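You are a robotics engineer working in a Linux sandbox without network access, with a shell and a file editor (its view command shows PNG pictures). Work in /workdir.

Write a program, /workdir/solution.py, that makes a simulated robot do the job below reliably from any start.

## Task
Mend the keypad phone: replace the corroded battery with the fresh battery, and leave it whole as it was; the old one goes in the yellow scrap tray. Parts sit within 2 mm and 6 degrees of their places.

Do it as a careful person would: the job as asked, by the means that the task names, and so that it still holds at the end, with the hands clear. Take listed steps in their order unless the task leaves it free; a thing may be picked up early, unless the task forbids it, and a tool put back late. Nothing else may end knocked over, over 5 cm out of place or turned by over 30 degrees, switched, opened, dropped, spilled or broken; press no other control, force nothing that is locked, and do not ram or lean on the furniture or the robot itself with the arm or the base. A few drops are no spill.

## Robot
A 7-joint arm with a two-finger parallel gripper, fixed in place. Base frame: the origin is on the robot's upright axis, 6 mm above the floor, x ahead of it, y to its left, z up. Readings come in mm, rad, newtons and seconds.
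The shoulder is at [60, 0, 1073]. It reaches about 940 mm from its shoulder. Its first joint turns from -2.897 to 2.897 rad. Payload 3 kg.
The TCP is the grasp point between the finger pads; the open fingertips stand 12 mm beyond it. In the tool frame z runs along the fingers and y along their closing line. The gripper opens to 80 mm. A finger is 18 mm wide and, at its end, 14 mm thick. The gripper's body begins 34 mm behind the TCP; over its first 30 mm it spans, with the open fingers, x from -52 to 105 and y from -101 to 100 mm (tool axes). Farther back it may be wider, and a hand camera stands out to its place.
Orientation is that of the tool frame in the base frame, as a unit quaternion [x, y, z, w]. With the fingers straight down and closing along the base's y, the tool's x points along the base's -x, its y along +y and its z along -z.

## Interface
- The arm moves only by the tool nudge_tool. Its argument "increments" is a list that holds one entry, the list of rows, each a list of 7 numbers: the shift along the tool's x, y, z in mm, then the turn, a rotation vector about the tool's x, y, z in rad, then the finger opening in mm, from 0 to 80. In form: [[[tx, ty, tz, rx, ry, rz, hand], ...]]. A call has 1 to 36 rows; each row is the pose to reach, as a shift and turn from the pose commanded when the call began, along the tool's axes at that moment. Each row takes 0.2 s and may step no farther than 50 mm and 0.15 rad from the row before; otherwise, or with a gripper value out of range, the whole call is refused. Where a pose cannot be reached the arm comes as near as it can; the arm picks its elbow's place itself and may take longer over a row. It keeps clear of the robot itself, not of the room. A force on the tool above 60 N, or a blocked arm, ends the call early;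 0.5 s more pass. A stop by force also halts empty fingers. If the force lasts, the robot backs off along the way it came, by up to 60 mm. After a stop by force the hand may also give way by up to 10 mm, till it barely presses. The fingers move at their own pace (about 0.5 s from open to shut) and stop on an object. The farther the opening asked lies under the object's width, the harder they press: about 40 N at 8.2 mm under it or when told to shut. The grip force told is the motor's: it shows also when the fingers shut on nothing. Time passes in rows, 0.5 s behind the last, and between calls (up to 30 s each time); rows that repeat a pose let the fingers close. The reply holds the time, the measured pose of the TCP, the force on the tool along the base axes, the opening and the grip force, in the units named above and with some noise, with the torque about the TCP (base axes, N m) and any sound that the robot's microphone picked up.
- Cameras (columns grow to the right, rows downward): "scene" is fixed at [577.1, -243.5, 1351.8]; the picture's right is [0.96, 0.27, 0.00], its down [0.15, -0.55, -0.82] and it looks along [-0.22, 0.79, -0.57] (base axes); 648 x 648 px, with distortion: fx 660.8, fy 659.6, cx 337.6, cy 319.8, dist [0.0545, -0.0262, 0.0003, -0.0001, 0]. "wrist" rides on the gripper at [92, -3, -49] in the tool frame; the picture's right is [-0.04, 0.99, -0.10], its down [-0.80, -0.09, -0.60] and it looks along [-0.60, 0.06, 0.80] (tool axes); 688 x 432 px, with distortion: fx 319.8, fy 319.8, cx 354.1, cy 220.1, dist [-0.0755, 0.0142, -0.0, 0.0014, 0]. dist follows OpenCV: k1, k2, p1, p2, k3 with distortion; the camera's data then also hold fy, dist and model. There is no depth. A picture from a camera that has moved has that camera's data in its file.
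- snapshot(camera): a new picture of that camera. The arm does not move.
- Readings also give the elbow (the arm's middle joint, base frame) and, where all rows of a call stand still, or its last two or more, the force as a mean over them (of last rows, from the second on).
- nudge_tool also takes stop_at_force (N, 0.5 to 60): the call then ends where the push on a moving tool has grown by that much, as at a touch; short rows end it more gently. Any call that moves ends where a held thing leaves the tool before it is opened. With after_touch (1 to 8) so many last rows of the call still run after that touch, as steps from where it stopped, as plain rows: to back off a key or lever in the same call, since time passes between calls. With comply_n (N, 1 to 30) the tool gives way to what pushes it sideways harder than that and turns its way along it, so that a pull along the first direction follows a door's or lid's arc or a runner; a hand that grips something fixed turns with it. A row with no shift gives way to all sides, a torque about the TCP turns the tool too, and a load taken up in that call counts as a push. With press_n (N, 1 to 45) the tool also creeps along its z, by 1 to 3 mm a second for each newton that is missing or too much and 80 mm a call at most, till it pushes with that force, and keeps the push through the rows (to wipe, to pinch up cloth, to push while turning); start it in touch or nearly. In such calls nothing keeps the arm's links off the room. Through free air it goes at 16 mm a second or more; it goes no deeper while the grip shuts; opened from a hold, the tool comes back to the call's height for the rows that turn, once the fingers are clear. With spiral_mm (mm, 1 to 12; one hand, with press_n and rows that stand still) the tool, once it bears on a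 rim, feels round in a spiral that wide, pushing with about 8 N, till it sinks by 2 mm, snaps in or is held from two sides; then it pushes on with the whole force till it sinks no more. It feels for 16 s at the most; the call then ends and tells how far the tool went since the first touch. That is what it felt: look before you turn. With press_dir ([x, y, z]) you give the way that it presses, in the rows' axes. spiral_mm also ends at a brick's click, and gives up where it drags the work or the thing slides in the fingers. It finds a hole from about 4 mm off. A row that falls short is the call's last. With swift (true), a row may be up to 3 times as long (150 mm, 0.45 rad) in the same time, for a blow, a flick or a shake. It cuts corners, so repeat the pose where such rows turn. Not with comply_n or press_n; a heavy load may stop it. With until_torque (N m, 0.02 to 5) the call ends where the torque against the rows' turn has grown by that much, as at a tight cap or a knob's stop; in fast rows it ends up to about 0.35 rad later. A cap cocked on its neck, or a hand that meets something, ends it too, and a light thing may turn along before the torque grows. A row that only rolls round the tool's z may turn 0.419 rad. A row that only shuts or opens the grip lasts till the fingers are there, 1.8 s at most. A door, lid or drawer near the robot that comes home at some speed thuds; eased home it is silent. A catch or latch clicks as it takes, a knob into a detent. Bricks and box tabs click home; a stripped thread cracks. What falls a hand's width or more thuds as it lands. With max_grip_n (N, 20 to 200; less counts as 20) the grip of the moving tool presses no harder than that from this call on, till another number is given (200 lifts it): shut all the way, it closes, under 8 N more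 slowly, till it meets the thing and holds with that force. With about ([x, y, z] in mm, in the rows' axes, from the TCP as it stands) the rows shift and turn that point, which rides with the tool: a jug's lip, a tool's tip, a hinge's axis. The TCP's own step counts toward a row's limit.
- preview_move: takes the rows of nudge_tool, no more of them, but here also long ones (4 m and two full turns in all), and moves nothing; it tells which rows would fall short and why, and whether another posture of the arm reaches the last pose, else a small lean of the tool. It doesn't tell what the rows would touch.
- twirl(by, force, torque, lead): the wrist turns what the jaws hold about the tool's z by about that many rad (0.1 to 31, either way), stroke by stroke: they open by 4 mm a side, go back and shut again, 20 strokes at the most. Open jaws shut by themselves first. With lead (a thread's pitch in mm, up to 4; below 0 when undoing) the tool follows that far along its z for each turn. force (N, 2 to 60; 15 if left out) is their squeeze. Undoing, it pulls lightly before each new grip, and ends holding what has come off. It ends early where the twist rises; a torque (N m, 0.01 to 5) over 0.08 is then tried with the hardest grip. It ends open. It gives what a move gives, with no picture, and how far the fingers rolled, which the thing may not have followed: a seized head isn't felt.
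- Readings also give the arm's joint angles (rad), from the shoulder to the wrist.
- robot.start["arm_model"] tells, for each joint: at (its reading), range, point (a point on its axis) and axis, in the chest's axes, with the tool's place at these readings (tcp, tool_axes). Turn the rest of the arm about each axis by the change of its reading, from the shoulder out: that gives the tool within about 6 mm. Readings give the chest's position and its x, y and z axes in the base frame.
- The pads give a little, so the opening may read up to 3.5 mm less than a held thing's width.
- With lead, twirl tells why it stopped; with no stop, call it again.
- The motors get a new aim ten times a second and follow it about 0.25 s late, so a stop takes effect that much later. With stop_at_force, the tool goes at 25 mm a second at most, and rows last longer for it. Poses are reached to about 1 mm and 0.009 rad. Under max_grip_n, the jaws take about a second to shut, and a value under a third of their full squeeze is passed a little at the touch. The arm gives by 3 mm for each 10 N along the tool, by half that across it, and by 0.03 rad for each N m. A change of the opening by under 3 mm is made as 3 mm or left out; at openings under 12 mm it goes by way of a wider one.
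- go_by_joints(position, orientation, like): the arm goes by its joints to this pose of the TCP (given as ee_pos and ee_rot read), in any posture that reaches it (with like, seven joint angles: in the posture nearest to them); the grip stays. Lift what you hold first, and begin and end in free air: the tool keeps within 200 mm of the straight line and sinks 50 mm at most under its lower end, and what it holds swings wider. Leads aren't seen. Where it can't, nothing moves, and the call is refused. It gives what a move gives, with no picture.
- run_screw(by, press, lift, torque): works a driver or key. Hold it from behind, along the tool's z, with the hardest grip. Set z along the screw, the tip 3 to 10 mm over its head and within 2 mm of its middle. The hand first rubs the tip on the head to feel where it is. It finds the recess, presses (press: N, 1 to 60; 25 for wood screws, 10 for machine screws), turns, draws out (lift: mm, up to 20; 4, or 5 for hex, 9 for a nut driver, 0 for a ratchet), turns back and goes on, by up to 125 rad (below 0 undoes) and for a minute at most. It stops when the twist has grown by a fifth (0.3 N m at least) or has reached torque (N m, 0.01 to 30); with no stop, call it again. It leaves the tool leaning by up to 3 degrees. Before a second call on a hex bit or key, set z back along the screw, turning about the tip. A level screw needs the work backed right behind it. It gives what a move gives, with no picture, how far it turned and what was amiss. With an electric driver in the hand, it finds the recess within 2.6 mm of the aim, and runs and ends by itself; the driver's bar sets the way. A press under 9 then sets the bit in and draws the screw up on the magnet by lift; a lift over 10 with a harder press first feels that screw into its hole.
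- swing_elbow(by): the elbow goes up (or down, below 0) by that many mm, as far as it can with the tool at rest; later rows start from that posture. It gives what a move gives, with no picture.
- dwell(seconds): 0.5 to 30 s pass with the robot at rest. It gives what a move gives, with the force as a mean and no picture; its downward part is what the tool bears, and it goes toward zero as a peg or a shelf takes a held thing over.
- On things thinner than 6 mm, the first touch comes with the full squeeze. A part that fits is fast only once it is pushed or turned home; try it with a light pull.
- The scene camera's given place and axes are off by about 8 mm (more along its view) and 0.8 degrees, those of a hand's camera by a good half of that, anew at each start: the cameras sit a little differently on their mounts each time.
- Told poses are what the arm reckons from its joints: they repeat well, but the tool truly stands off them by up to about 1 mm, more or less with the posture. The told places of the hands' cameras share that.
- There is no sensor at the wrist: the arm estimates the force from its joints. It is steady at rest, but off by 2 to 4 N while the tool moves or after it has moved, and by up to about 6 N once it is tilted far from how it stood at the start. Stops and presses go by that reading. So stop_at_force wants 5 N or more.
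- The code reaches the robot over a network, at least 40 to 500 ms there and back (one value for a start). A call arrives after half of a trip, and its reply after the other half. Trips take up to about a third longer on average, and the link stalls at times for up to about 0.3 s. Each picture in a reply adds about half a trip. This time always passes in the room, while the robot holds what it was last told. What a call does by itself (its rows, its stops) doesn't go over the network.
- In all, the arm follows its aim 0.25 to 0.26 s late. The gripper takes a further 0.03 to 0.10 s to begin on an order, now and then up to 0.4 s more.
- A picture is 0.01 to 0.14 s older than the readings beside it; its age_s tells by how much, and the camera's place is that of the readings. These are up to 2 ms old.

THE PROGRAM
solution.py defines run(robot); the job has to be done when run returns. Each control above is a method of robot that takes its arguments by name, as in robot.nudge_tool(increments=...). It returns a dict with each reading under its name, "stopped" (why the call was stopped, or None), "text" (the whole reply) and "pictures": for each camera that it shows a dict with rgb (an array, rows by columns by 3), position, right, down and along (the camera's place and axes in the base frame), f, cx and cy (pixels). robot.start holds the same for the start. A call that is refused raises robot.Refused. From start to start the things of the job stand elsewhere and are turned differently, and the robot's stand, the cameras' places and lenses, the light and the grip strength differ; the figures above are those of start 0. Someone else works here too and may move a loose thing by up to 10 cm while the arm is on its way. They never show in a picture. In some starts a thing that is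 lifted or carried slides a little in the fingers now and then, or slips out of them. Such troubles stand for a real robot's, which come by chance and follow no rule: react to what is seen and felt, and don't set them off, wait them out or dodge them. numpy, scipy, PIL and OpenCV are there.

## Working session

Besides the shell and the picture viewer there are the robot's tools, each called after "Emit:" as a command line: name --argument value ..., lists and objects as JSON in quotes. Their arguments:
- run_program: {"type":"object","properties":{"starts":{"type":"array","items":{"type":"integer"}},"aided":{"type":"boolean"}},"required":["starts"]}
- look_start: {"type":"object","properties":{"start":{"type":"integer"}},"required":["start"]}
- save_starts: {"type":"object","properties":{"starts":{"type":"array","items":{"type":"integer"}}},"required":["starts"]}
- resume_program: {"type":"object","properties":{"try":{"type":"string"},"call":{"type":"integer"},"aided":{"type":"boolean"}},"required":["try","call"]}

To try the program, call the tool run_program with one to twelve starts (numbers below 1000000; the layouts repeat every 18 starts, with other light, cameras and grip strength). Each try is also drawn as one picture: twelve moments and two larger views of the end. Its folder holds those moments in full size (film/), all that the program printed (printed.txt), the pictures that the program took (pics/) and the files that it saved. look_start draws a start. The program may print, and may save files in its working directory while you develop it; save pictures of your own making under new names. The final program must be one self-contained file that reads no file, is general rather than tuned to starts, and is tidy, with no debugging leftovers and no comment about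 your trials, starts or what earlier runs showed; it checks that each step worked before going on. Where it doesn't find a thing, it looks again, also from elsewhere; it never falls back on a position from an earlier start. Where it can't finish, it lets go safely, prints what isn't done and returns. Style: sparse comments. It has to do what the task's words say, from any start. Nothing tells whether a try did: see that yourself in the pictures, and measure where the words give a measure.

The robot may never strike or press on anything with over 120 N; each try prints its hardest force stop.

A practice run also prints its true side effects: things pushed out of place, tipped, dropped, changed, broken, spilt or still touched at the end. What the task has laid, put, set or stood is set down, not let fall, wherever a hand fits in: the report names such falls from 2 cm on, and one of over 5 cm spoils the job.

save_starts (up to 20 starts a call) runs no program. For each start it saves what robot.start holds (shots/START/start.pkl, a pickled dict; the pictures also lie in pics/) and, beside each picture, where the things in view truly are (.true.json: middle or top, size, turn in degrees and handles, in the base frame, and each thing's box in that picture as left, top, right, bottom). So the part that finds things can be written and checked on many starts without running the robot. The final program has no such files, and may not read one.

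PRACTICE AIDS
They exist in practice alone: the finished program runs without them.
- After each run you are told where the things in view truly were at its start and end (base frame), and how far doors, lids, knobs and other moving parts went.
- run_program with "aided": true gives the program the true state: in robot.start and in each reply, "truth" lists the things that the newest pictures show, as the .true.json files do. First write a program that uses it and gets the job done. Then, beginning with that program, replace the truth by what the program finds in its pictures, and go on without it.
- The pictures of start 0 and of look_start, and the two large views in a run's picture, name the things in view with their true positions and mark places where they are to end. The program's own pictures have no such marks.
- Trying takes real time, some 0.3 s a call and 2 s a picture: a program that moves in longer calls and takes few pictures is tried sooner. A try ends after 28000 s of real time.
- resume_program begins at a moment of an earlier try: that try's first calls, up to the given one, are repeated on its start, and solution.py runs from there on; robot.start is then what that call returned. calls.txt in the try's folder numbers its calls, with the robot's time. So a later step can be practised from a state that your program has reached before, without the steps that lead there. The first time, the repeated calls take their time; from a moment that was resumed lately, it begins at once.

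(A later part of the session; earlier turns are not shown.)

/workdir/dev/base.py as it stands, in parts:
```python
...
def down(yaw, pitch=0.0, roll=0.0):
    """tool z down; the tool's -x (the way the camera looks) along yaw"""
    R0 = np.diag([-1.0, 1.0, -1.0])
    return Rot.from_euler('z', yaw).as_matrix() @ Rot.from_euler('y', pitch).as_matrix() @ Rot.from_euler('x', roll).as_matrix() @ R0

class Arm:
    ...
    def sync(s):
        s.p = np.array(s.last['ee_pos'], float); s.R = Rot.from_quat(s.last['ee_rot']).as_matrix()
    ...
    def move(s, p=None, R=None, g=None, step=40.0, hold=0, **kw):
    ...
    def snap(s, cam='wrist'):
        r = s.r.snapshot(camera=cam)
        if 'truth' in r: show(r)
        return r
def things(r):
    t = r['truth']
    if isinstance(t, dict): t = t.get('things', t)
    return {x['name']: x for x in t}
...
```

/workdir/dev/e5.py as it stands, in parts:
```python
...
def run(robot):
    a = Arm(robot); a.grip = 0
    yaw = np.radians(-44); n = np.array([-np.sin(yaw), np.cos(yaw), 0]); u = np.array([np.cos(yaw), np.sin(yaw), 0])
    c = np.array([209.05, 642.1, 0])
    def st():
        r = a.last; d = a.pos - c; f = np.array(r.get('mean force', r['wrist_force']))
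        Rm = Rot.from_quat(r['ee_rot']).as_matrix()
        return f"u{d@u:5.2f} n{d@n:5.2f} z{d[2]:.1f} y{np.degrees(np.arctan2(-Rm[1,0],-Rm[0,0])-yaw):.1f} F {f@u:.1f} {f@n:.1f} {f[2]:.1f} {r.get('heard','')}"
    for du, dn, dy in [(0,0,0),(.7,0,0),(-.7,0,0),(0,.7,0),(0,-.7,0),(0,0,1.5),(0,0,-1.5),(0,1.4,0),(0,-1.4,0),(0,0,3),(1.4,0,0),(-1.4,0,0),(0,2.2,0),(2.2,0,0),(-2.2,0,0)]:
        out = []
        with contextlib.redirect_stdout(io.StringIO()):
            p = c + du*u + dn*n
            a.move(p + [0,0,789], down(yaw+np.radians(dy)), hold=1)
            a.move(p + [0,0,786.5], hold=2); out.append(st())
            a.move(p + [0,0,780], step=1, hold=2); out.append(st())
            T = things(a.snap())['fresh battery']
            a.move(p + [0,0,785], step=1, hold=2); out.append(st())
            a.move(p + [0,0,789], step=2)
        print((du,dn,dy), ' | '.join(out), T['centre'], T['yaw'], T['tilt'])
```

```bash
cd /workdir; cat > dev/e6.py <<'EOF'
import io, contextlib
def run(robot):
    a = Arm(robot); a.grip = 0
    yaw = np.radians(-44); n = np.array([-np.sin(yaw), np.cos(yaw), 0]); u = np.array([np.cos(yaw), np.sin(yaw), 0])
    a.p = np.array([209,642,790.]); a.R = down(yaw)
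    c = np.array([209.05, 642.1, 0])
    def st():
        r = a.last; d = a.pos - c; f = np.array(r.get('mean force', r['wrist_force']))
        Rm = Rot.from_quat(r['ee_rot']).as_matrix()
        return f"u{d@u:5.2f} n{d@n:5.2f} z{d[2]:.1f} y{np.degrees(np.arctan2(-Rm[1,0],-Rm[0,0])-yaw):.1f} F {f@u:.1f} {f@n:.1f} {f[2]:.1f} {r.get('heard','')}"
    for du, dn, dy in [(0,0,0),(0,1.4,0),(0,-1.4,0),(1.6,0,0),(-1.6,0,0),(0,0,2),(1.2,1.2,0.7)]:
        out = []
        with contextlib.redirect_stdout(io.StringIO()):
            p = c + du*u + dn*n
            a.move(p + [0,0,789], down(yaw+np.radians(dy)), hold=1)
            a.move(p + [0,0,786], hold=2); out.append(st()); t0=a.last['time']
            r = a.move(hold=4, press_n=12, spiral_mm=3); out.append(st())
            out.append(str(round(r['time']-t0,1))+' '+r['text'].split('1.0]]')[-1]+' STOP '+str(r['stopped']))
            a.sync()
            T = things(a.snap())['fresh battery']
            a.move(hold=2); out.append(st())
            a.move(a.p + [0,0,2], step=1, hold=2); out.append(st())
            a.move(a.p + [0,0,5], step=2, hold=2); out.append(st()); a.sync()
        print((du,dn,dy), ' | '.join(out), T['centre'], T['yaw'], T['tilt'])
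EOF
cat dev/base.py dev/e6.py > solution.py
```

```text
(no output)
```

Emit:
resume_program --try "007_start3" --call 67 --aided true

```text
start 3: the program ran to its end; ended at 208 s after 49 calls; force stops 0; side effects: bc new is still touched; picture: runs/010_start3/film.png
truly, at the start (base frame, mm): fresh battery middle [53.0, 694.0, 763.0], turned 100.0 degrees; red keypad phone middle [217.0, 635.0, 770.0], turned -44.0 degrees; battery cover middle [207.0, 644.0, 773.0], turned -44.0 degrees; scrap top [348.0, 461.0, 750.0], turned -57.0 degrees; yellow scrap tray middle [348.0, 461.0, 759.0], turned -57.0 degrees; battery rest middle [50.0, 699.0, 753.0], turned -83.0 degrees; leaflet middle [297.0, 795.0, 879.0], turned -39.0 degrees
truly, at the end (base frame, mm): fresh battery middle [210.0, 642.0, 779.0], turned -44.0 degrees; red keypad phone middle [217.0, 635.0, 770.0], turned -44.0 degrees; battery cover middle [138.0, 572.0, 749.0], turned -44.0 degrees; corroded battery middle [348.0, 460.0, 753.0], turned -44.0 degrees; scrap top [348.0, 461.0, 750.0], turned -57.0 degrees; leaflet middle [297.0, 795.0, 879.0], turned -39.0 degrees; battery rest middle [50.0, 699.0, 753.0], turned -83.0 degrees; yellow scrap tray middle [348.0, 461.0, 759.0], turned -57.0 degrees
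ommanded pose is now the measured one | u 0.24 n-0.32 z782.8 y-0.2 F -1.6 1.6 1.3  | u 0.59 n-0.40 z783.6 y-0.2 F -2.0 1.7 -2.1  | u 0.67 n-0.19 z790.1 y-0.2 F -0.2 -0.2 0.4  [209.0, 641.0, 772.0] -44.0 1
(0, -1.4, 0) u-0.05 n-1.02 z785.7 y-0.3 F 1.8 0.4 -0.2  | u 0.32 n 0.03 z782.7 y-0.4 F -0.2 1.9 8.2  | 9.3 
stopped in row 5: it sank and bears again, or is held from two sides; the commanded pose is now the measured one STOP stopped in row 5: it sank and bears again, or is held from two sides; the commanded pose is now the measured one | u 0.32 n 0.03 z782.7 y-0.4 F 0.1 1.1 -0.1  | u 0.24 n-0.18 z783.3 y-0.4 F -0.4 1.2 -3.5  | u 0.39 n-0.04 z789.3 y-0.4 F -0.4 0.2 0.3  [209.0, 641.0, 772.0] -44.0 0
(1.6, 0, 0) u 1.53 n 0.50 z786.5 y0.1 F 0.2 0.5 -0.3  | u 0.31 n-0.25 z782.6 y-0.0 F -0.1 0.2 8.1  | 9.1 
stopped in row 5: it sank and bears again, or is held from two sides; the commanded pose is now the measured one STOP stopped in row 5: it sank and bears again, or is held from two sides; the commanded pose is now the measured one | u 0.31 n-0.25 z782.6 y-0.0 F 0.0 0.1 1.0  | u 0.39 n-0.18 z783.7 y-0.0 F 0.1 0.9 -2.5  | u-0.04 n-0.03 z789.5 y-0.0 F 0.1 1.2 0.1  [209.0, 641.0, 772.0] -44.0 0
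(-1.6, 0, 0) u-0.81 n 0.19 z787.0 y-0.0 F 0.9 0.6 1.1  | u 0.53 n 0.10 z784.5 y-0.8 F -0.2 1.3 7.8  | 17.3  STOP None | u 0.46 n 0.17 z784.5 y-0.9 F -0.5 1.5 11.2  | u 0.46 n 0.17 z784.5 y-0.9 F -1.0 2.2 7.8  | u 0.46 n 0.17 z784.6 y-0.9 F -3.6 6.4 -2.3  [209.0, 641.0, 772.0] -45.0 0
(0, 0, 2) u 1.15 n-0.83 z786.9 y1.5 F -0.6 0.1 0.5  | u 0.67 n-0.19 z784.5 y0.3 F -1.1 0.9 8.0  | 6.5 
stopped in row 5: it sank and bears again, or is held from two sides; the commanded pose is now the measured one STOP stopped in row 5: it sank and bears again, or is held from two sides; the commanded pose is now the measured one | u 0.67 n-0.19 z784.5 y0.3 F 0.8 0.5 0.7  | u 0.53 n-0.04 z785.2 y0.3 F 0.3 1.3 -3.1  | u 0.67 n 0.09 z790.9 y0.3 F -0.2 -0.2 0.2  [209.0, 641.0, 772.0] -44.0 0
(1.2, 1.2, 0.7) u 0.97 n 0.80 z786.3 y0.6 F 0.2 0.5 0.8  | u 0.68 n 0.52 z783.4 y-0.2 F -0.8 -0.6 9.1  | 8.5 
stopped in row 5: it sank and bears again, or is held from two sides; the commanded pose is now the measured one STOP stopped in row 5: it sank and bears again, or is held from two sides; the commanded pose is now the measured one | u 0.68 n 0.52 z783.4 y-0.2 F -0.7 0.2 0.8  | u 0.47 n 0.31 z784.4 y-0.2 F -0.9 -0.1 -2.7  | u 0.40 n 0.52 z790.5 y-0.2 F -0.4 0.4 -0.4  [210.0, 642.0, 772.0] -44.0 0
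```

```bash
cd /workdir; head -c 1200 runs/010_start3/printed.txt; sed -e "s/c = np.array(\[209.05, 642.1, 0\])/a.p = np.array([207,644,792.]); a.R = down(yaw); c = np.array([207.2,644.2,0])/" -e "s/\[0,0,780\], step=1/[0,0,774], step=1/; s/'fresh battery'/'battery cover'/; s/\[0,0,789\]/[0,0,793]/" -e "s/for du, dn, dy in .*/for du, dn, dy in [(0,0,0),(1,0,0),(-1,0,0),(0,1,0),(0,-1,0),(0,0,2),(0,2,0),(-2,0,0),(2,0,0),(0,0,-4),(-3,0,0)]:/" dev/e5.py > dev/e7.py; cat dev/base.py dev/e7.py > solution.py
```

```text
(0, 0, 0) u-0.25 n 0.04 z785.9 y-0.0 F -0.6 1.3 0.1  | u 0.67 n-0.19 z782.8 y-0.0 F -1.1 1.8 8.3  | 8.5 
stopped in row 5: it sank and bears again, or is held from two sides; the commanded pose is now the measured one STOP stopped in row 5: it sank and bears again, or is held from two sides; the commanded pose is now the measured one | u 0.67 n-0.19 z782.8 y-0.0 F -0.0 0.6 0.7  | u 0.67 n-0.05 z783.7 y-0.0 F -0.3 1.7 -2.8  | u 0.54 n 0.38 z789.5 y0.1 F -0.5 0.4 0.0  [209.0, 641.0, 772.0] -44.0 0
(0, 1.4, 0) u-0.23 n 1.03 z786.3 y-0.0 F -0.3 -0.2 0.1  | u 0.24 n-0.32 z782.8 y-0.2 F -0.5 0.7 8.6  | 4.7 
stopped in row 5: it sank and bears again, or is held from two sides; the commanded pose is now the measured one STOP stopped in row 5: it sank and bears again, or is held from two sides; the commanded pose is now the measured one | u 0.24 n-0.32 z782.8 y-0.2 F -1.6 1.6 1.3  | u 0.59 n-0.40 z783.6 y-0.2 F -2.0 1.7 -2.1  | u 0.67 n-0.19 z790.1 y-0.2 F -0.2 -0.2 0.4  [209.0, 641.0, 772.0] -44.0 1
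(0, -1.4, 0) u-0.05 n-1.02 z785.7 y-0.3 F 1.8 0.4 -0.2  | u 0.32 n 0.03 z782.7 y-0.4 F -0.2 1.9 8.2  | 9.3 
stopped in row 5: it sank and bears again, or is held from two sides; the commanded p
```

Emit:
resume_program --try "007_start3" --call 91 --aided true

```text
start 3: the program ran to its end; ended at 248 s after 66 calls; force stops 0; side effects: bc cover is still touched; picture: runs/011_start3/film.png
truly, at the start (base frame, mm): fresh battery middle [53.0, 694.0, 763.0], turned 100.0 degrees; red keypad phone middle [217.0, 635.0, 770.0], turned -44.0 degrees; battery cover middle [207.0, 644.0, 773.0], turned -44.0 degrees; scrap top [348.0, 461.0, 750.0], turned -57.0 degrees; yellow scrap tray middle [348.0, 461.0, 759.0], turned -57.0 degrees; battery rest middle [50.0, 699.0, 753.0], turned -83.0 degrees; leaflet middle [297.0, 795.0, 879.0], turned -39.0 degrees
truly, at the end (base frame, mm): red keypad phone middle [215.0, 638.0, 779.0], turned -40.0 degrees; battery cover middle [205.0, 647.0, 783.0], turned -44.0 degrees; corroded battery middle [348.0, 460.0, 753.0], turned -44.0 degrees; scrap top [348.0, 461.0, 750.0], turned -57.0 degrees; leaflet middle [297.0, 795.0, 879.0], turned -39.0 degrees; battery rest middle [50.0, 699.0, 753.0], turned -83.0 degrees; yellow scrap tray middle [348.0, 461.0, 759.0], turned -57.0 degrees
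(0, 0, 0) u-0.21 n 0.36 z786.5 y-0.0 F 1.2 0.1 -0.9  | u 0.07 n-0.07 z783.1 y-0.0 F 4.2 -7.4 19.0 snap | u 0.21 n-0.07 z783.1 y-0.0 F -0.5 1.9 -4.8  [207.0, 644.0, 773.0] -44.0 0
(1, 0, 0) u 0.43 n 0.42 z786.0 y-0.0 F -1.7 0.1 0.1  | u 0.14 n 0.14 z782.8 y-0.0 F 1.5 -9.8 19.1 snap | u 0.21 n 0.07 z782.9 y-0.0 F -3.8 -0.5 -3.6  [207.0, 644.0, 773.0] -44.0 0
(-1, 0, 0) u-0.28 n 0.15 z785.6 y-0.0 F 2.0 -0.3 0.5  | u 0.07 n 0.07 z782.6 y-0.0 F 7.3 -10.0 19.2 snap | u 0.21 n-0.07 z782.7 y-0.0 F 2.6 -1.3 -3.6  [207.0, 644.0, 773.0] -44.0 0
(0, 1, 0) u 0.16 n 1.13 z786.6 y-0.0 F 0.6 1.3 -0.5  | u 0.07 n 0.07 z782.7 y-0.0 F 5.2 -12.0 21.0 snap | u 0.14 n-0.00 z782.8 y-0.0 F 0.2 -2.8 -1.6  [207.0, 644.0, 773.0] -44.0 0
(0, -1, 0) u-0.58 n-0.70 z786.4 y-0.0 F -1.8 0.6 -0.9  | u 0.42 n-0.15 z783.0 y-0.0 F 4.7 -6.0 18.4 snap | u 0.49 n-0.22 z783.0 y-0.0 F -0.3 3.8 -4.0  [207.0, 644.0, 773.0] -44.0 0
(0, 0, 2) u-0.14 n 0.29 z786.7 y1.8 F 0.2 0.7 0.4  | u-0.14 n-0.14 z784.0 y1.1 F 4.6 -8.9 21.1  | u 0.29 n 0.28 z784.8 y1.5 F 0.4 0.2 1.7  [206.0, 645.0, 774.0] -43.0 2
(0, 2, 0) u 0.12 n 2.61 z787.9 y0.2 F -0.7 1.1 3.8  | u-1.27 n 4.34 z786.8 y0.2 F 2.9 -4.7 25.2  | u 0.05 n 3.11 z787.2 y0.1 F -0.1 1.5 5.4  [209.0, 649.0, 777.0] -44.0 1
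(-2, 0, 0) u-1.62 n 0.38 z786.8 y0.2 F 1.2 0.4 1.0  | u 0.42 n-0.01 z782.7 y-0.0 F 8.6 -9.3 20.2 snap | u 0.42 n-0.01 z782.7 y-0.0 F 3.4 -0.2 -2.3  [207.0, 644.0, 773.0] -44.0 0
(2, 0, 0) u 1.43 n 0.82 z788.9 y0.1 F 0.5 -0.6 4.9  | u 1.36 n 1.04 z786.2 y-0.0 F 3.8 -7.7 24.4  | u 2.00 n 0.96 z786.3 y0.1 F 0.7 1.4 2.6  [208.0, 644.0, 776.0] -44.0 5
(0, 0, -4) u-0.41 n 0.57 z786.6 y-4.0 F -0.3 0.4 0.9  | u-0.13 n 0.57 z782.9 y-3.8 F 4.6 -8.8 19.7 snap | u-0.13 n 0.57 z782.8 y-3.6 F 0.4 0.5 -4.2  [207.0, 645.0, 773.0] -48.0 1
(-3, 0, 0) u-3.31 n 0.55 z787.3 y0.2 F -0.3 0.6 3.0  | u-4.07 n 2.05 z787.3 y0.2 F 2.9 -3.2 25.5  | u-3.51 n 1.62 z787.3 y0.1 F 1.1 1.9 6.8  [205.0, 649.0, 778.0] -44.0 0
```

```bash
cd /workdir; df -h . | tail -1; cat > dev/collect.py <<'EOF'
import numpy as np, cv2, pickle
from scipy.spatial.transform import Rotation as Rot
UP = np.array([0, 0, 1.0])
def flat(a): return np.array([np.cos(a), np.sin(a), 0.0])
def down(h, pitch=0.0): return Rot.from_euler('ZY', [h, pitch]).as_matrix() @ np.diag([-1.0, 1, -1])
def wrap(a): return (a + np.pi) % (2 * np.pi) - np.pi
class Arm:
    def __init__(s, robot):
        s.r = robot; s.now = robot.start; s.p = s.pos; s.h = 0.0; s.pitch = 0.0; s.g = 80.0; s.meta = []; s.T = {}; s.log = []
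        s.upd(robot.start)
    def upd(s, r):
        for x in r.get('truth', []): s.T[x['name']] = x
    @property
    def pos(s): return np.array(s.now['ee_pos'], float)
    @property
    def force(s): return np.array(s.now.get('mean force', s.now['wrist_force']), float)
    def move(s, p=None, h=None, pitch=None, g=None, step=40.0, hold=0, **kw):
        p = s.p if p is None else np.array(p, float); pitch = s.pitch if pitch is None else pitch; g = s.g if g is None else g
        if h is None: h = s.h
        else:
            mid = np.arctan2(p[1], p[0] - 60) + 0.785; h = mid + wrap(h - mid)
            if abs(wrap(h - s.h)) < 0.3: h = s.h + wrap(h - s.h)
        n = max(1, int(np.ceil(max(np.linalg.norm(p - s.p) / step, np.hypot(h - s.h, pitch - s.pitch) / 0.14))))
        a, b = np.r_[s.p, s.h, s.pitch], np.r_[p, h, pitch]
        P = [a + (b - a) * k / n for k in range(1, n + 1)] + [b] * hold
        for i in range(0, len(P), 36):
            R0 = down(s.h, s.pitch)
            rows = [[*map(float, R0.T @ (q[:3] - s.p)), *map(float, Rot.from_matrix(R0.T @ down(*q[3:])).as_rotvec()), float(g)] for q in P[i:i + 36]]
            s.now = s.r.nudge_tool(increments=[rows], **kw); q = P[i:i + 36][-1]
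            if s.now['stopped']:
                d = b - a; t = (s.pos - a[:3]) @ d[:3] / max(1e-6, d[:3] @ d[:3]); q = a + t * d
                if 'as much as was asked' not in s.now['stopped']: print('STOP', s.now['stopped'])
            s.p, s.h, s.pitch, s.g = q[:3].copy(), q[3], q[4], g
            s.log.append(f"{s.now['time']} aim {np.round(q,2)} err {np.round(s.pos-s.p,1)} F {np.round(s.force,1)} w {s.now['gripper_width']} g {s.now['grasp_force']} q7 {s.now['joint angles'][6]} {kw} " + s.now['text'].split('1.0]]')[-1].replace('\n', ' ')[:200])
            if s.now['stopped']: break
        return s.now
    def snap(s, tag):
        r = s.r.snapshot(camera='wrist'); s.upd(r); c = r['pictures']['wrist']
        s.meta.append(dict(tag=tag, cam={k: v for k, v in c.items() if k != 'rgb'}, pos=s.pos, quat=s.now['ee_rot'], width=s.now['gripper_width'], truth=dict(s.T), seen=[x['name'] for x in r['truth']]))
        s.log.append('SNAP ' + tag + ' ' + ' | '.join(f"{x['name'][:8]} {x.get('centre',x.get('top'))} y{x['yaw']} t{x.get('tilt')}" for x in r['truth'] if 'batt' in x['name'] or 'phone' in x['name'] or x['name']=='scrap'))
    def touch(s, depth):
        s.move(s.p - depth * UP, step=1.2, stop_at_force=6); return s.pos[2]
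    def settle(s, p):
        for _ in range(3):
            e = p - s.pos
            if np.abs(e).max() < 0.25: break
            s.move(s.p + e, hold=1)
    def push(s, force):
        base = s.force; heard = []
        for _ in range(16):
            f = s.force - base
            if f[2] >= force or heard: break
            s.move(s.p + [f[0] / 4 * (f[2] > 2), f[1] / 4 * (f[2] > 2), -1.6], hold=2)
            if s.now.get('heard'): heard.append(s.now['heard'])
        z = s.pos[2]; f = s.force - base
        s.move(s.pos, hold=1)
        return z, np.round(f, 1), heard
    def pull(s):
        base = s.force; z = s.pos[2]; peak = 0; heard = []
        for _ in range(16):
            f = s.force - base; peak = min(peak, f[2])
            if s.pos[2] > z + 2.5: break
            s.move(s.p + [f[0] / 4 * (f[2] < -2), f[1] / 4 * (f[2] < -2), 1.5], hold=2)
            if s.now.get('heard'): heard.append(s.now['heard'])
        return round(peak, 1), heard
def job(a, robot):
    T = a.T; c = robot.start['pictures']['wrist']; R = down(0)
    cp, ca = R.T @ (c['position'] - a.p), R.T @ c['along']
    def view(t, h, pitch, d, tag):
        a.move(np.array(t) - down(h, pitch) @ (cp + ca * d), h, pitch, hold=2); a.snap(tag)
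    def get(n): x = T[n]; return np.array([*x['centre'][:2], x['foot_top_z'][1]]), np.radians(x['yaw'])
    def at(p, z): return np.array([p[0], p[1], z])
    P, yaw = get('red keypad phone'); u, n = flat(yaw), flat(yaw + np.pi / 2); H = yaw + np.pi; s = T['red keypad phone']['size'][0] / 108
    view(P - 70 * u + 20 * n, yaw + np.pi / 2, 0.2, 320, 'over'); view(P + 70 * u + 20 * n, yaw + np.pi / 2, 0.2, 320, 'over')
    L = T.get('leaflet')
    def clear(p, h):
        if not L: return 99
        ln, lu = flat(np.radians(L['yaw'] + 90)), flat(np.radians(L['yaw'])); q = p + np.array([[25, 101, -34], [-25, 101, -34], [25, -101, -34], [-25, -101, -34], [108, 20, -34], [108, -20, -34]]) @ down(h).T - L['centre']
        return round(np.maximum(-96 + 0.53 * (q[:, 2] + 132) - q @ ln, np.abs(q @ lu) - 210).min())
    view(P + 10 * n, yaw + 0.6, 0, 170, 'cal'); view(P + 35 * u, yaw + np.pi / 2, 0.25, 140, 'cal'); view(P - 35 * u, yaw + np.pi / 2, -0.1, 150, 'cal')
    view(P - 25 * n, H, 0.55, 140, 'cal'); view(P, H, 0, 140, 'cal')
    C, _ = get('battery cover'); a.move(at(C, C[2] + 20), g=12, hold=3); top = a.touch(14); deck = top - 6.9 * s; lift = top + 10; table = top - 31 * s
    print('touch', round(top - C[2], 1), 'clear phone', clear(at(C, deck), H), end='; ')
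    def grip(p, z, h, w, tag):
        a.move(at(p, max(a.p[2], z + 10)), h); a.move(g=w + 14, hold=2); a.move(at(p, z + 10), hold=1); a.move(at(p, z), step=2.5, stop_at_force=7); a.settle(at(p, z)); a.snap(tag + '_pre')
        a.move(g=0, hold=3, max_grip_n=40); a.snap(tag + '_grip'); print(tag, 'w', a.now['gripper_width'], end='; '); return a.pos
    def carry(p, h, tag):
        a.move(at(a.p, lift), step=10, hold=1); a.snap(tag + '_up')
        if abs(wrap(h - a.h)) > 0.3:
            a.move(a.p - 40 * n, step=25); a.move(at(p, lift) - 40 * n, h, step=25)
        a.move(at(p, lift), h, step=25, hold=2); a.snap(tag + '_there')
        if a.now['gripper_width'] < 20:
            a.move(a.p + 90 * UP, g=80, hold=2); a.snap('lost'); raise RuntimeError('lost ' + tag)
    def release(): a.move(g=a.now['gripper_width'] + 12, hold=2); a.move(a.p + 25 * UP)
    def pair(name, tag):
        for k, side in enumerate((-30, 0)):
            B, by = get(name); view(B + side * n, by + np.pi, 0, 150 - 25 * k, tag)
        return get(name)
    gc = grip(C, deck + 1, H, 46 * s, 'cover'); print('pull', a.pull(), end='; ')
    others = [np.array(T[k].get('centre', T[k].get('top'))) for k in ('scrap', 'fresh battery')]
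    park = max((P - 95 * n + k * u for k in (-40, -14, 15, 40)), key=lambda q: min(150, *(np.linalg.norm((q - o)[:2]) for o in others)))
    carry(park, H, 'cover'); a.move(at(park, table + 7), step=10); a.touch(14); release(); a.move(at(a.p, lift + 20), g=80)
    view(P - 11 * u, H, 0.55, 130, 'open'); B, _ = pair('corroded battery', 'old')
    view(T['scrap']['top'] - 20 * n, H, 0, 220, 'tray')
    a.move(at(B, lift + 20)); gb = grip(B, deck + 1, H, 33 * s, 'old'); print('pull', a.pull(), end='; ')
    S = np.array(T['scrap']['top']); carry(S, H, 'old'); S = np.array(T['scrap']['top']); a.move(at(S, lift)); a.move(at(S, table + 11), step=10); a.touch(14); release(); a.move(at(a.p, lift + 20), g=80)
    view(S, H, 0, 180, 'scrapped'); view(P - 11 * u, H, 0, 140, 'empty')
    F, fy = get('fresh battery'); view(F, yaw + np.pi / 2, 0, 220, 'fresh_far'); F, fy = get('fresh battery')
    cl = clear(F + 8 * UP, fy + np.pi); print('clear batt', cl, clear(F + 8 * UP, fy), end='; ')
    F, fy = pair('fresh battery', 'fresh')
    if cl < 0: raise RuntimeError('leaflet')
    a.move(F + 20 * UP, fy + np.pi, g=12, hold=3); z = a.touch(14); print('touch', round(z - F[2], 1), end='; ')
    grip(F, z - 5.4 * s + 1, fy + np.pi, 33 * s, 'fresh'); carry(gb, H, 'fresh')
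    a.move(gb + 4 * UP, step=4, hold=2); a.settle(gb + 4 * UP); a.snap('fresh_hover'); z, f, hd = a.push(10); print('seat', round(z - gb[2], 1), f, hd, end='; ')
    if z - gb[2] > 0.9:
        r = a.move(hold=4, press_n=10, spiral_mm=3); a.p = a.pos; print('spiral', np.round(a.pos - gb, 1), end='; ')
    release(); a.move(g=80); pair('fresh battery', 'seated')
    view(get('battery cover')[0], H, 0, 200, 'parked_far'); C2, cy = pair('battery cover', 'parked'); a.move(C2 + 20 * UP, cy + np.pi, g=12, hold=3); z = a.touch(14)
    grip(C2, z - 6.9 * s + 1, cy + np.pi, 46 * s, 'back'); carry(gc, H, 'back')
    a.move(gc + 8 * UP, step=4, hold=2); a.settle(gc + 8 * UP); a.snap('back_hover'); z, f, hd = a.push(28); print('seat', round(z - gc[2], 1), f, hd, end='; ')
    release(); a.move(g=80); view(P, H, 0, 140, 'done'); view(P, yaw + np.pi / 2, 0, 140, 'done')
def run(robot):
    a = Arm(robot)
    try: job(a, robot)
    except RuntimeError as e: print('FAIL', e)
    finally:
        pickle.dump(a.meta, open('meta.pkl', 'wb')); open('log.txt', 'w').write('\n'.join(a.log))
EOF
cp dev/collect.py solution.py
```

```text
/dev/vda        252G  1.6G   80G   2% /
```

Emit:
run_program --starts '[0,1,2,7,10,17]' --aided true

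```text
start 0: the program ran to its end; ended at 193 s after 161 calls; force stops 0; side effects: none; picture: runs/012_start0/film.png
truly, at the start (base frame, mm): fresh battery middle [299.0, 505.0, 753.0], turned -53.0 degrees; red keypad phone middle [436.0, 491.0, 758.0], turned -52.0 degrees; battery cover middle [427.0, 502.0, 762.0], turned -52.0 degrees; scrap top [570.0, 325.0, 738.0], turned -47.0 degrees; battery rest middle [300.0, 500.0, 742.0], turned -54.0 degrees
truly, at the end (base frame, mm): red keypad phone middle [436.0, 491.0, 758.0], turned -52.0 degrees; battery cover middle [427.0, 502.0, 762.0], turned -52.0 degrees; corroded battery middle [569.0, 325.0, 741.0], turned -52.0 degrees; scrap top [570.0, 325.0, 738.0], turned -47.0 degrees; battery rest middle [300.0, 500.0, 742.0], turned -54.0 degrees; leaflet middle [662.0, 529.0, 867.0], turned -48.0 degrees; yellow scrap tray middle [570.0, 325.0, 747.0], turned -47.0 degrees; eye cup middle [557.0, 110.0, 744.0], turned -101.0 degrees; optical head middle [724.0, 149.0, 805.0], turned -93.0 degrees
touch 12.6 clear phone 31; cover w 44.9; pull (np.float64(-4.7), ['pop']); old w 31.6; pull (np.float64(-1.4), []); clear batt 120 120; touch 12.6; fresh w 31.3; seat -0.1 [ 0.9 -0.  10.3] []; back w 44.9; seat 0.0 [-0.2 -0.7 25.4] ['snap'];

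start 1: the program crashed; ended at 57 s after 39 calls; force stops 0; side effects: none; picture: runs/012_start1/film.png
truly, at the start (base frame, mm): fresh battery middle [201.0, 851.0, 754.0], turned -42.0 degrees; red keypad phone middle [277.0, 631.0, 762.0], turned -39.0 degrees; battery cover middle [265.0, 641.0, 766.0], turned -39.0 degrees; scrap top [443.0, 489.0, 741.0], turned -37.0 degrees; eye cup middle [499.0, 317.0, 745.0], turned -52.0 degrees; eye cup middle [541.0, 245.0, 745.0], turned -10.0 degrees; yellow scrap tray middle [443.0, 489.0, 749.0], turned -37.0 degrees; optical head middle [688.0, 387.0, 808.0], turned -28.0 degrees; stop collar middle [619.0, 135.0, 744.0], turned -7.0 degrees
truly, at the end (base frame, mm): fresh battery middle [201.0, 851.0, 754.0], turned -42.0 degrees; red keypad phone middle [194.0, 569.0, 744.0], turned -40.0 degrees; battery cover middle [183.0, 578.0, 748.0], turned -40.0 degrees; scrap top [443.0, 489.0, 741.0], turned -37.0 degrees; battery rest middle [199.0, 849.0, 744.0], turned -29.0 degrees; yellow scrap tray middle [443.0, 489.0, 749.0], turned -37.0 degrees; leaflet middle [488.0, 848.0, 869.0], turned -35.0 degrees
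touch 11.9 clear phone 137; cover w 47.9; pull (np.float64(-2.4), ['pop']); Traceback (most recent call last):
  File "<frozen runpy>", line 203, in _run_module_as_main
  File "<frozen runpy>", line 88, in _run_code
  File "solution.py", line 124, in run
    try: job(a, robot)
         ~~~^^^^^^^^^^
  File "solution.py", line 103, in job
    view(P - 11 * u, H, 0.55, 130, 'open'); B, _ = pair('corroded battery', 'old')
                                                   ~~~~^^^^^^^^^^^^^^^^^^^^^^^^^^^
  File "solution.py", line 97, in pair
    B, by = get(name); view(B + side * n, by + np.pi, 0, 150 - 25 * k, tag)
            ~~~^^^^^^
  File "solution.py", line 71, in get
    def get(n): x = T[n]; return np.array([*x['centre'][:2], x['foot_top_z'][1]]), np.radians(x['yaw'])
                    ~^^^
KeyError: 'corroded battery'

start 2: the program ran to its end; ended at 127 s after 99 calls; force stops 1, the hardest at 65 N; side effects: none; picture: runs/012_start2/film.png
truly, at the start (base frame, mm): fresh battery middle [839.0, -310.0, 754.0], turned 157.0 degrees; red keypad phone middle [696.0, -407.0, 760.0], turned -141.0 degrees; battery cover middle [707.0, -398.0, 764.0], turned -141.0 degrees; scrap top [527.0, -501.0, 740.0], turned -152.0 degrees; yellow scrap tray middle [527.0, -501.0, 748.0], turned -152.0 degrees
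truly, at the end (base frame, mm): fresh battery middle [839.0, -310.0, 754.0], turned 157.0 degrees; red keypad phone middle [696.0, -407.0, 760.0], turned -141.0 degrees; battery cover middle [676.0, -300.0, 739.0], turned -143.0 degrees; corroded battery middle [516.0, -472.0, 752.0], turned -152.0 degrees; scrap top [527.0, -501.0, 740.0], turned -152.0 degrees; yellow scrap tray middle [527.0, -501.0, 748.0], turned -152.0 degrees; battery rest middle [837.0, -309.0, 744.0], turned -170.0 degrees; leaflet middle [746.0, -653.0, 869.0], turned -140.0 degrees
touch 12.5 clear phone 60; cover w 47.3; pull (np.float64(-2.3), ['pop']); old w 33.1; pull (np.float64(-1.2), []); STOP stopped in row 3: the force on the tool passed its limit at 65 N (the readings are from after the stop); the commanded pose is now the measured one
clear batt 72 72; touch 52.1; fresh w 0.0; FAIL lost fresh

start 7: the program ran to its end; ended at 213 s after 156 calls; force stops 0; side effects: none; picture: runs/012_start7/film.png
truly, at the start (base frame, mm): fresh battery middle [599.0, 395.0, 763.0], turned 115.0 degrees; red keypad phone middle [470.0, 558.0, 772.0], turned -51.0 degrees; battery cover middle [460.0, 570.0, 776.0], turned -51.0 degrees; scrap top [305.0, 671.0, 750.0], turned 131.0 degrees
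truly, at the end (base frame, mm): red keypad phone middle [470.0, 558.0, 772.0], turned -51.0 degrees; battery cover middle [460.0, 570.0, 776.0], turned -51.0 degrees; corroded battery middle [305.0, 672.0, 753.0], turned -51.0 degrees; scrap top [305.0, 671.0, 750.0], turned 131.0 degrees; yellow scrap tray middle [305.0, 671.0, 759.0], turned 131.0 degrees; battery rest middle [601.0, 391.0, 753.0], turned 110.0 degrees; leaflet middle [721.0, 621.0, 879.0], turned -52.0 degrees; eye cup middle [664.0, 180.0, 755.0], turned -30.0 degrees
touch 12.6 clear phone 77; cover w 48.0; pull (np.float64(-0.8), []); old w 33.6; pull (np.float64(-0.6), []); clear batt 68 68; touch 12.3; fresh w 33.6; seat -0.2 [-1.4  0.4 11.9] []; back w 48.0; seat -0.3 [-1.2 -2.6 10.9] ['snap'];

start 10: the program ran to its end; ended at 122 s after 78 calls; force stops 0; side effects: none; picture: runs/012_start10/film.png
truly, at the start (base frame, mm): fresh battery middle [265.0, 664.0, 751.0], turned 86.0 degrees; red keypad phone middle [348.0, 532.0, 758.0], turned -46.0 degrees; battery cover middle [338.0, 543.0, 761.0], turned -46.0 degrees; scrap top [468.0, 373.0, 737.0], turned -27.0 degrees; battery rest middle [262.0, 660.0, 741.0], turned -66.0 degrees; leaflet middle [481.0, 683.0, 866.0], turned -42.0 degrees
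truly, at the end (base frame, mm): fresh battery middle [265.0, 664.0, 751.0], turned 86.0 degrees; red keypad phone middle [348.0, 532.0, 758.0], turned -46.0 degrees; battery cover middle [253.0, 495.0, 737.0], turned -46.0 degrees; corroded battery middle [468.0, 374.0, 740.0], turned -46.0 degrees; scrap top [468.0, 373.0, 737.0], turned -27.0 degrees; battery rest middle [262.0, 660.0, 741.0], turned -66.0 degrees; leaflet middle [481.0, 683.0, 866.0], turned -42.0 degrees; yellow scrap tray middle [468.0, 373.0, 746.0], turned -27.0 degrees
touch 11.9 clear phone 38; cover w 46.0; pull (np.float64(-0.5), ['pop']); old w 32.4; pull (np.float64(-1.2), []); clear batt -2 14; FAIL leaflet

start 17: the program ran to its end; ended at 125 s after 93 calls; force stops 0; side effects: none; picture: runs/012_start17/film.png
truly, at the start (base frame, mm): fresh battery middle [254.0, 745.0, 757.0], turned 133.0 degrees; red keypad phone middle [381.0, 610.0, 763.0], turned -40.0 degrees; battery cover middle [370.0, 619.0, 766.0], turned -40.0 degrees; scrap top [504.0, 475.0, 743.0], turned -45.0 degrees; yellow scrap tray middle [504.0, 475.0, 752.0], turned -45.0 degrees
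truly, at the end (base frame, mm): fresh battery middle [256.0, 673.0, 742.0], turned 171.0 degrees; red keypad phone middle [381.0, 610.0, 763.0], turned -40.0 degrees; battery cover middle [290.0, 564.0, 743.0], turned -40.0 degrees; corroded battery middle [504.0, 475.0, 746.0], turned -40.0 degrees; scrap top [504.0, 475.0, 743.0], turned -45.0 degrees; battery rest middle [250.0, 747.0, 747.0], turned -53.0 degrees; leaflet middle [566.0, 745.0, 872.0], turned -25.0 degrees; yellow scrap tray middle [504.0, 475.0, 752.0], turned -45.0 degrees
touch 12.4 clear phone 33; cover w 43.2; pull (np.float64(-2.4), ['pop']); old w 30.4; pull (np.float64(-1.5), []); clear batt 12 12; touch 13.1; fresh w 30.4; STOP stopped in row 8: the held thing left the tool; the commanded pose is now the measured one
FAIL lost fresh
```

```bash
cd /workdir; f() { sed -e 's/  */ /g; s/\[ /[/g; s/stopped in row \([0-9]*\): the force on the tool changed.*/TOUCH/; s/\.0,/,/g; s/\.0]/]/g; s/{}//' | cut -c1-$1; }; sed -n 15,32p runs/012_start1/log.txt | f 170; echo; sed -n '20,34p;52,66p;72,88p' runs/012_start2/log.txt | f 260
```

```text
24.4 aim [265. 641. 790. 2.46 0. ] err [-0.1 -0.2 0.1] F [1. -0.5 -0.4] w 12.2 g 0.2 q7 -0.895  
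27.1 aim [265. 641. 781.9 2.46 0. ] err [-0.4 0. 0. ] F [0.3 0.1 1.4] w 12.2 g 0.1 q7 -0.892 {'stop_at_force': 6} TOUCH
28.2 aim [265. 641. 785.62 2.46 0. ] err [-0.4 0.1 -0.5] F [-0.6 1.4 -1.6] w 12.2 g 0.1 q7 -0.894  
29.9 aim [265. 641. 785.62 2.46 0. ] err [-0.5 0.3 -0.1] F [-0.6 1.3 -1.4] w 62.6 g 0.0 q7 -0.894  
31.2 aim [265. 641. 785.62 2.46 0. ] err [-0.5 0.3 -0.1] F [-0.6 1.3 -1.4] w 62.6 g 0.1 q7 -0.894  
33.0 aim [265. 641. 775.62 2.46 0. ] err [-0.6 0.2 -0.4] F [-0.9 0.1 1.5] w 62.6 g 0.1 q7 -0.89 {'stop_at_force': 7} 
34.2 aim [265.6 640.8 776.03 2.46 0. ] err [-0.1 0.3 -0.4] F [-1.9 0.2 0.3] w 62.6 g 0.1 q7 -0.892  
35.5 aim [265.1 640.7 776.05 2.46 0. ] err [0.3 0.4 -0.3] F [-1.9 0.3 0.4] w 62.6 g 0.1 q7 -0.892  
36.8 aim [264.7 640.6 775.97 2.46 0. ] err [-0.5 -0.3 -0.3] F [-0.3 1.1 -1. ] w 62.6 g 0.0 q7 -0.888  
SNAP cover_pre fresh ba [201, 851, 754] y-42.0 t0 | red keyp [277, 631, 762] y-39.0 t0 | battery [265, 641, 766] y-39.0 t0 | scrap [443, 489, 741] y-37.0 tNone | battery 
39.1 aim [264.7 640.6 775.97 2.46 0. ] err [-0.1 0.2 -0.4] F [-0. 1.2 -0.5] w 47.9 g 29.8 q7 -0.89 {'max_grip_n': 40} 
SNAP cover_grip fresh ba [201, 851, 754] y-42.0 t0 | red keyp [277, 631, 762] y-39.0 t0 | battery [265, 641, 766] y-39.0 t0 | scrap [443, 489, 741] y-37.0 tNone | battery
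41.1 aim [264.7 640.6 777.47 2.46 0. ] err [-0.1 0.2 -1.9] F [-0.2 1.3 -3. ] w 47.9 g 29.3 q7 -0.89  
42.6 aim [264.68 640.62 778.97 2.46 0. ] err [-0.2 0.2 -0.6] F [0.1 -1. -0.5] w 47.9 g 29.8 q7 -0.892  heard: pop
44.1 aim [264.68 640.62 791.9 2.46 0. ] err [-0.1 0.1 -0.1] F [-1.4 0. 0. ] w 47.9 g 30.2 q7 -0.897  
SNAP cover_up fresh ba [201, 851, 754] y-42.0 t0 | red keyp [277, 631, 779] y-39.0 t0 | battery [265, 641, 782] y-39.0 t0 | scrap [443, 489, 741] y-37.0 tNone | battery [
46.7 aim [186.13 582.34 791.9 2.46 0. ] err [-0. -0.1 0.3] F [0.2 -0.4 -0.2] w 47.9 g 30.3 q7 -0.744  
SNAP cover_there fresh ba [201, 851, 754] y-42.0 t0 | red keyp [198, 572, 779] y-39.0 t0 | battery [186, 582, 782] y-39.0 t0 | scrap [443, 489, 741] y-37.0 tNone | batter

30.3 aim [7.070e+02 -3.980e+02 7.736e+02 6.800e-01 0.000e+00] err [1. 0.2 6.3] F [0.4 -0.1 -0.5] w 59.7 g 0.0 q7 -1.299 {'stop_at_force': 7} 
31.4 aim [7.060e+02 -3.982e+02 7.673e+02 6.800e-01 0.000e+00] err [1.2 -0.1 6.2] F [1.5 0.1 0.7] w 59.7 g 0.1 q7 -1.299  
32.5 aim [7.058e+02 -3.979e+02 7.674e+02 6.800e-01 0.000e+00] err [1.4 -0.4 6.2] F [1.4 0.1 0.8] w 59.7 g 0.0 q7 -1.299  
33.6 aim [7.056e+02 -3.976e+02 7.674e+02 6.800e-01 0.000e+00] err [0.5 -0.4 6.4] F [0.2 -0.3 0.5] w 59.7 g 0.0 q7 -1.3  
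SNAP cover_pre fresh ba [839, -310, 754] y157.0 t0 | red keyp [696, -407, 760] y-141.0 t0 | battery [707, -398, 764] y-141.0 t0 | scrap [527, -501, 740] y-152.0 tNone | battery [837, -309, 744] y-170.0 t0
35.6 aim [7.056e+02 -3.976e+02 7.674e+02 6.800e-01 0.000e+00] err [0.7 -0.8 6.3] F [0.9 -1.1 -0.1] w 47.3 g 26.8 q7 -1.3 {'max_grip_n': 40} 
SNAP cover_grip fresh ba [839, -310, 754] y157.0 t0 | red keyp [696, -407, 760] y-141.0 t0 | battery [707, -398, 764] y-141.0 t0 | scrap [527, -501, 740] y-152.0 tNone | battery [837, -309, 744] y-170.0 t0
37.2 aim [7.056e+02 -3.976e+02 7.689e+02 6.800e-01 0.000e+00] err [0.7 -0.8 4.8] F [1.3 -1.2 -2.4] w 47.3 g 26.0 q7 -1.302  
38.5 aim [7.0570e+02 -3.9762e+02 7.7040e+02 6.8000e-01 0.0000e+00] err [1.4 -0.1 5.7] F [0.3 -0.6 0.6] w 46.4 g 24.9 q7 -1.3  heard: pop
39.8 aim [7.0570e+02 -3.9762e+02 7.7190e+02 6.8000e-01 0.0000e+00] err [1.3 0. 5.9] F [0.4 -1. 0.3] w 46.4 g 24.8 q7 -1.299  
41.2 aim [7.0570e+02 -3.9762e+02 7.8950e+02 6.8000e-01 0.0000e+00] err [0. 0.1 5.3] F [1.2 -0.2 -0.4] w 46.4 g 24.9 q7 -1.299  
SNAP cover_up fresh ba [839, -310, 754] y157.0 t0 | red keyp [696, -407, 760] y-141.0 t0 | battery [706, -397, 785] y-143.0 t0 | corroded [704, -400, 763] y-141.0 t0 | scrap [527, -501, 740] y-152.0 tNone | battery [837, -309, 744] y-170.0 t0
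43.4 aim [6.673e+02 -3.080e+02 7.895e+02 6.800e-01 0.000e+00] err [9.8 3.7 2.1] F [1.3 -0.6 0.3] w 46.4 g 24.6 q7 -1.267  
SNAP cover_there fresh ba [839, -310, 754] y157.0 t0 | red keyp [696, -407, 760] y-141.0 t0 | battery [678, -304, 782] y-143.0 t0 | corroded [704, -400, 763] y-141.0 t0 | scrap [527, -501, 740] y-152.0 tNone | battery [837, -309, 744] y-170.0 t0
45.3 aim [6.673e+02 -3.080e+02 7.555e+02 6.800e-01 0.000e+00] err [10.8 3. 2. ] F [0. -1.6 1.3] w 46.4 g 24.7 q7 -1.272  
69.6 aim [7.088e+02 -4.089e+02 7.736e+02 6.800e-01 0.000e+00] err [-6. 9.5 -0.4] F [1.6 0.7 -0.6] w 47.0 g 0.1 q7 -1.365  
70.7 aim [7.100e+02 -4.095e+02 7.740e+02 6.800e-01 0.000e+00] err [-6.2 8.6 -0.5] F [1.6 0.8 -0.8] w 47.0 g 0.1 q7 -1.363  
71.8 aim [7.102e+02 -4.086e+02 7.741e+02 6.800e-01 0.000e+00] err [-5.7 8.7 -0.1] F [1.1 -0.1 -1.5] w 47.0 g 0.0 q7 -1.361  
SNAP old_pre fresh ba [839, -310, 754] y157.0 t0 | red keyp [696, -407, 760] y-141.0 t0 | battery [676, -300, 739] y-143.0 t0 | corroded [705, -400, 763] y-141.0 t0 | scrap [527, -501, 740] y-152.0 tNone | battery [837, -309, 744] y-170.0 t0
73.9 aim [7.102e+02 -4.086e+02 7.741e+02 6.800e-01 0.000e+00] err [-5.7 8.6 -0.1] F [1.3 -0.2 -1.2] w 33.1 g 27.1 q7 -1.363 {'max_grip_n': 40} 
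SNAP old_grip fresh ba [839, -310, 754] y157.0 t0 | red keyp [696, -407, 760] y-141.0 t0 | battery [676, -300, 739] y-143.0 t0 | corroded [704, -400, 763] y-142.0 t0 | scrap [527, -501, 740] y-152.0 tNone | battery [837, -309, 744] y-170.0 t0
75.5 aim [7.102e+02 -4.086e+02 7.756e+02 6.800e-01 0.000e+00] err [-5.5 8.5 0.8] F [1.6 -0. -2.4] w 32.5 g 27.5 q7 -1.361  
76.8 aim [7.102e+02 -4.086e+02 7.771e+02 6.800e-01 0.000e+00] err [-5.5 8.5 -0.1] F [0.8 -0.2 0.4] w 32.5 g 27.2 q7 -1.361  
78.0 aim [7.102e+02 -4.086e+02 7.895e+02 6.800e-01 0.000e+00] err [-6.9 9.3 -0.3] F [1.8 0.5 0. ] w 32.5 g 27.0 q7 -1.361  
SNAP old_up fresh ba [839, -310, 754] y157.0 t0 | red keyp [696, -407, 760] y-141.0 t0 | battery [676, -300, 739] y-143.0 t0 | corroded [703, -399, 778] y-144.0 t1 | scrap [527, -501, 740] y-152.0 tNone | battery [837, -309, 744] y-170.0 t0
81.2 aim [5.270e+02 -5.010e+02 7.895e+02 6.800e-01 0.000e+00] err [-14.7 28. -16. ] F [1.3 0.4 1.4] w 31.9 g 26.2 q7 -1.735  
SNAP old_there fresh ba [839, -310, 754] y157.0 t0 | red keyp [696, -407, 760] y-141.0 t0 | battery [676, -300, 739] y-143.0 t0 | corroded [513, -473, 763] y-145.0 t0 | scrap [527, -501, 740] y-152.0 tNone | battery [837, -309, 744] y-170.0 t0
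82.5 aim [5.270e+02 -5.010e+02 7.895e+02 6.800e-01 0.000e+00] err [-14.8 28. -16. ] F [1.6 0.4 2.3] w 31.9 g 26.6 q7 -1.735  
84.3 aim [5.270e+02 -5.010e+02 7.724e+02 6.800e-01 0.000e+00] err [-13.1 26.7 0. ] F [-0.2 1.9 2.1] w 32.2 g 26.8 q7 -1.712  stops so far: 1, the hardest at 65 N stopped in row 3: the force on the tool passed its limit at 65 N (the readings are from after the 
86.0 aim [5.270e+02 -5.010e+02 7.726e+02 6.800e-01 0.000e+00] err [-13.3 27. 0. ] F [1. 0.1 0.5] w 31.9 g 26.8 q7 -1.714 {'stop_at_force': 6} stops so far: 1, the hardest at 65 N TOUCH
93.1 aim [7.0463e+02 -3.8715e+02 8.3883e+02 6.8000e-01 0.0000e+00] err [-7.4 6.2 15.1] F [1.1 0.3 0. ] w 80.0 g 0.0 q7 -1.325  stops so far: 1, the hardest at 65 N
SNAP empty fresh ba [839, -310, 754] y157.0 t0 | red keyp [696, -407, 760] y-141.0 t0 | battery [676, -300, 739] y-143.0 t0 | scrap [527, -501, 740] y-152.0 tNone | battery [837, -309, 744] y-170.0 t0
97.0 aim [8.2628e+02 -2.7269e+02 8.9474e+02 -8.9000e-01 0.0000e+00] err [-1.1 -8.1 26.8] F [1. 0.2 -0.6] w 80.0 g 0.0 q7 0.513  stops so far: 1, the hardest at 65 N
SNAP fresh_far fresh ba [839, -310, 754] y157.0 t0 | red keyp [696, -407, 760] y-141.0 t0 | battery [676, -300, 739] y-143.0 t0 | scrap [527, -501, 740] y-152.0 tNone | battery [837, -309, 744] y-170.0 t0
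99.4 aim [8.2655e+02 -2.7806e+02 8.3707e+02 -4.0000e-01 0.0000e+00] err [1.6 -6.1 26.4] F [1.4 0. 0.4] w 80.0 g 0.0 q7 0.07  stops so far: 1, the hardest at 65 N
SNAP fresh fresh ba [839, -310, 754] y157.0 t0 | red keyp [696, -407, 760] y-141.0 t0 | battery [676, -300, 739] y-143.0 t0 | scrap [527, -501, 740] y-152.0 tNone | battery [837, -309, 744] y-170.0 t0
100.6 aim [8.5799e+02 -3.0793e+02 8.1648e+02 -4.0000e-01 0.0000e+00] err [-29.9 23.6 46.8] F [1.7 -0.3 0. ] w 80.0 g 0.1 q7 0.07  stops so far: 1, the hardest at 65 N
SNAP fresh fresh ba [839, -310, 754] y157.0 t0 | red keyp [696, -407, 760] y-141.0 t0 | battery [676, -300, 739] y-143.0 t0 | scrap [527, -501, 740] y-152.0 tNone | battery [837, -309, 744] y-170.0 t0
102.7 aim [8.39e+02 -3.10e+02 7.77e+02 -4.00e-01 0.00e+00] err [-26.8 26.5 45.4] F [1.4 -0.4 0.1] w 11.9 g 0.1 q7 0.017  stops so far: 1, the hardest at 65 N
105.8 aim [8.39e+02 -3.10e+02 7.63e+02 -4.00e-01 0.00e+00] err [-25.5 26.5 46.1] F [-0.4 0.9 0.8] w 11.9 g 0.1 q7 0.021 {'stop_at_force': 6} stops so far: 1, the hardest at 65 N
106.9 aim [8.390e+02 -3.100e+02 8.147e+02 -4.000e-01 0.000e+00] err [-29.6 26.1 44.6] F [0.9 -0.5 -1.1] w 11.9 g 0.2 q7 0.016  stops so far: 1, the hardest at 65 N
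108.4 aim [8.390e+02 -3.100e+02 8.147e+02 -4.000e-01 0.000e+00] err [-29.3 25.8 45.7] F [0.4 -0.9 0.1] w 47.0 g 0.1 q7 0.016  stops so far: 1, the hardest at 65 N
109.5 aim [8.390e+02 -3.100e+02 8.147e+02 -4.000e-01 0.000e+00] err [-29.3 25.8 45.7] F [0.4 -0.9 0.1] w 47.0 g 0.0 q7 0.016  stops so far: 1, the hardest at 65 N
111.0 aim [8.390e+02 -3.100e+02 8.047e+02 -4.000e-01 0.000e+00] err [-29.1 25.9 45.5] F [0.6 -0.3 0.5] w 47.0 g 0.0 q7 0.016 {'stop_at_force': 7} stops so far: 1, the hardest at 65 N
112.4 aim [8.681e+02 -3.359e+02 7.592e+02 -4.000e-01 0.000e+00] err [-46. 39. 70.6] F [0.8 -0.1 0.6] w 47.0 g 0.1 q7 0.066  stops so far: 1, the hardest at 65 N
113.3 aim [8.850e+02 -3.490e+02 7.341e+02 -4.000e-01 0.000e+00] err [-62.8 51.4 94.9] F [-0.2 0.8 -1.1] w 47.0 g 0.0 q7 0.068  stops so far: 1, the hardest at 65 N
114.2 aim [9.018e+02 -3.614e+02 7.098e+02 -4.000e-01 0.000e+00] err [-79.6 64. 119.5] F [-0.1 1.2 -0.7] w 47.0 g 0.1 q7 0.068  stops so far: 1, the hardest at 65 N
```

```bash
cd /workdir; cat > dev/data.py <<'EOF'
import pickle, glob, cv2, numpy as np, json
def load(run):
    M = pickle.load(open(f'/workdir/runs/{run}/meta.pkl', 'rb'))
    fs = sorted(glob.glob(f'/workdir/runs/{run}/pics/*_wrist.png'))[1:]
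    assert len(fs) == len(M), (len(fs), len(M))
    for m, f in zip(M, fs): m['file'] = f
    return M
def pic(m): return dict(m['cam'], rgb=cv2.imread(m['file'])[..., ::-1].copy())
def sheet(ims, out, cols=3, sc=1.0, labels=None):
    ims = [cv2.resize(i, None, fx=sc, fy=sc, interpolation=cv2.INTER_CUBIC if sc > 1 else cv2.INTER_AREA) for i in ims]
    h = max(i.shape[0] for i in ims); w = max(i.shape[1] for i in ims)
    M = np.zeros(((len(ims) + cols - 1) // cols * h, cols * w, 3), np.uint8)
    for k, i in enumerate(ims):
        if i.ndim == 2: i = np.dstack([i] * 3)
        i = np.ascontiguousarray(i)
        if labels: cv2.putText(i, str(labels[k]), (3, 13), 0, 0.45, (255, 255, 0), 1)
        M[k // cols * h:k // cols * h + i.shape[0], k % cols * w:k % cols * w + i.shape[1]] = i
    cv2.imwrite(out, M[..., ::-1])
if __name__ == '__main__':
    import sys
    ims = []; L = []
    for a in sys.argv[3:]:
        run, tags = a.split(':')
        for k, m in enumerate(load(run)):
            if m['tag'] in tags.split(',') or str(k) in tags.split(','): ims.append(pic(m)['rgb']); L.append(f"{run} {k} {m['tag']}")
    sheet(ims, '/workdir/pics/m.png', int(sys.argv[1]), float(sys.argv[2]), L)
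EOF
python3 dev/data.py 3 0.7 012_start1:cover_grip,cover_up 012_start2:cover_grip,cover_up,cover_there,old_there,scrapped 012_start17:fresh_up,lost
```

```text
(no output)
```

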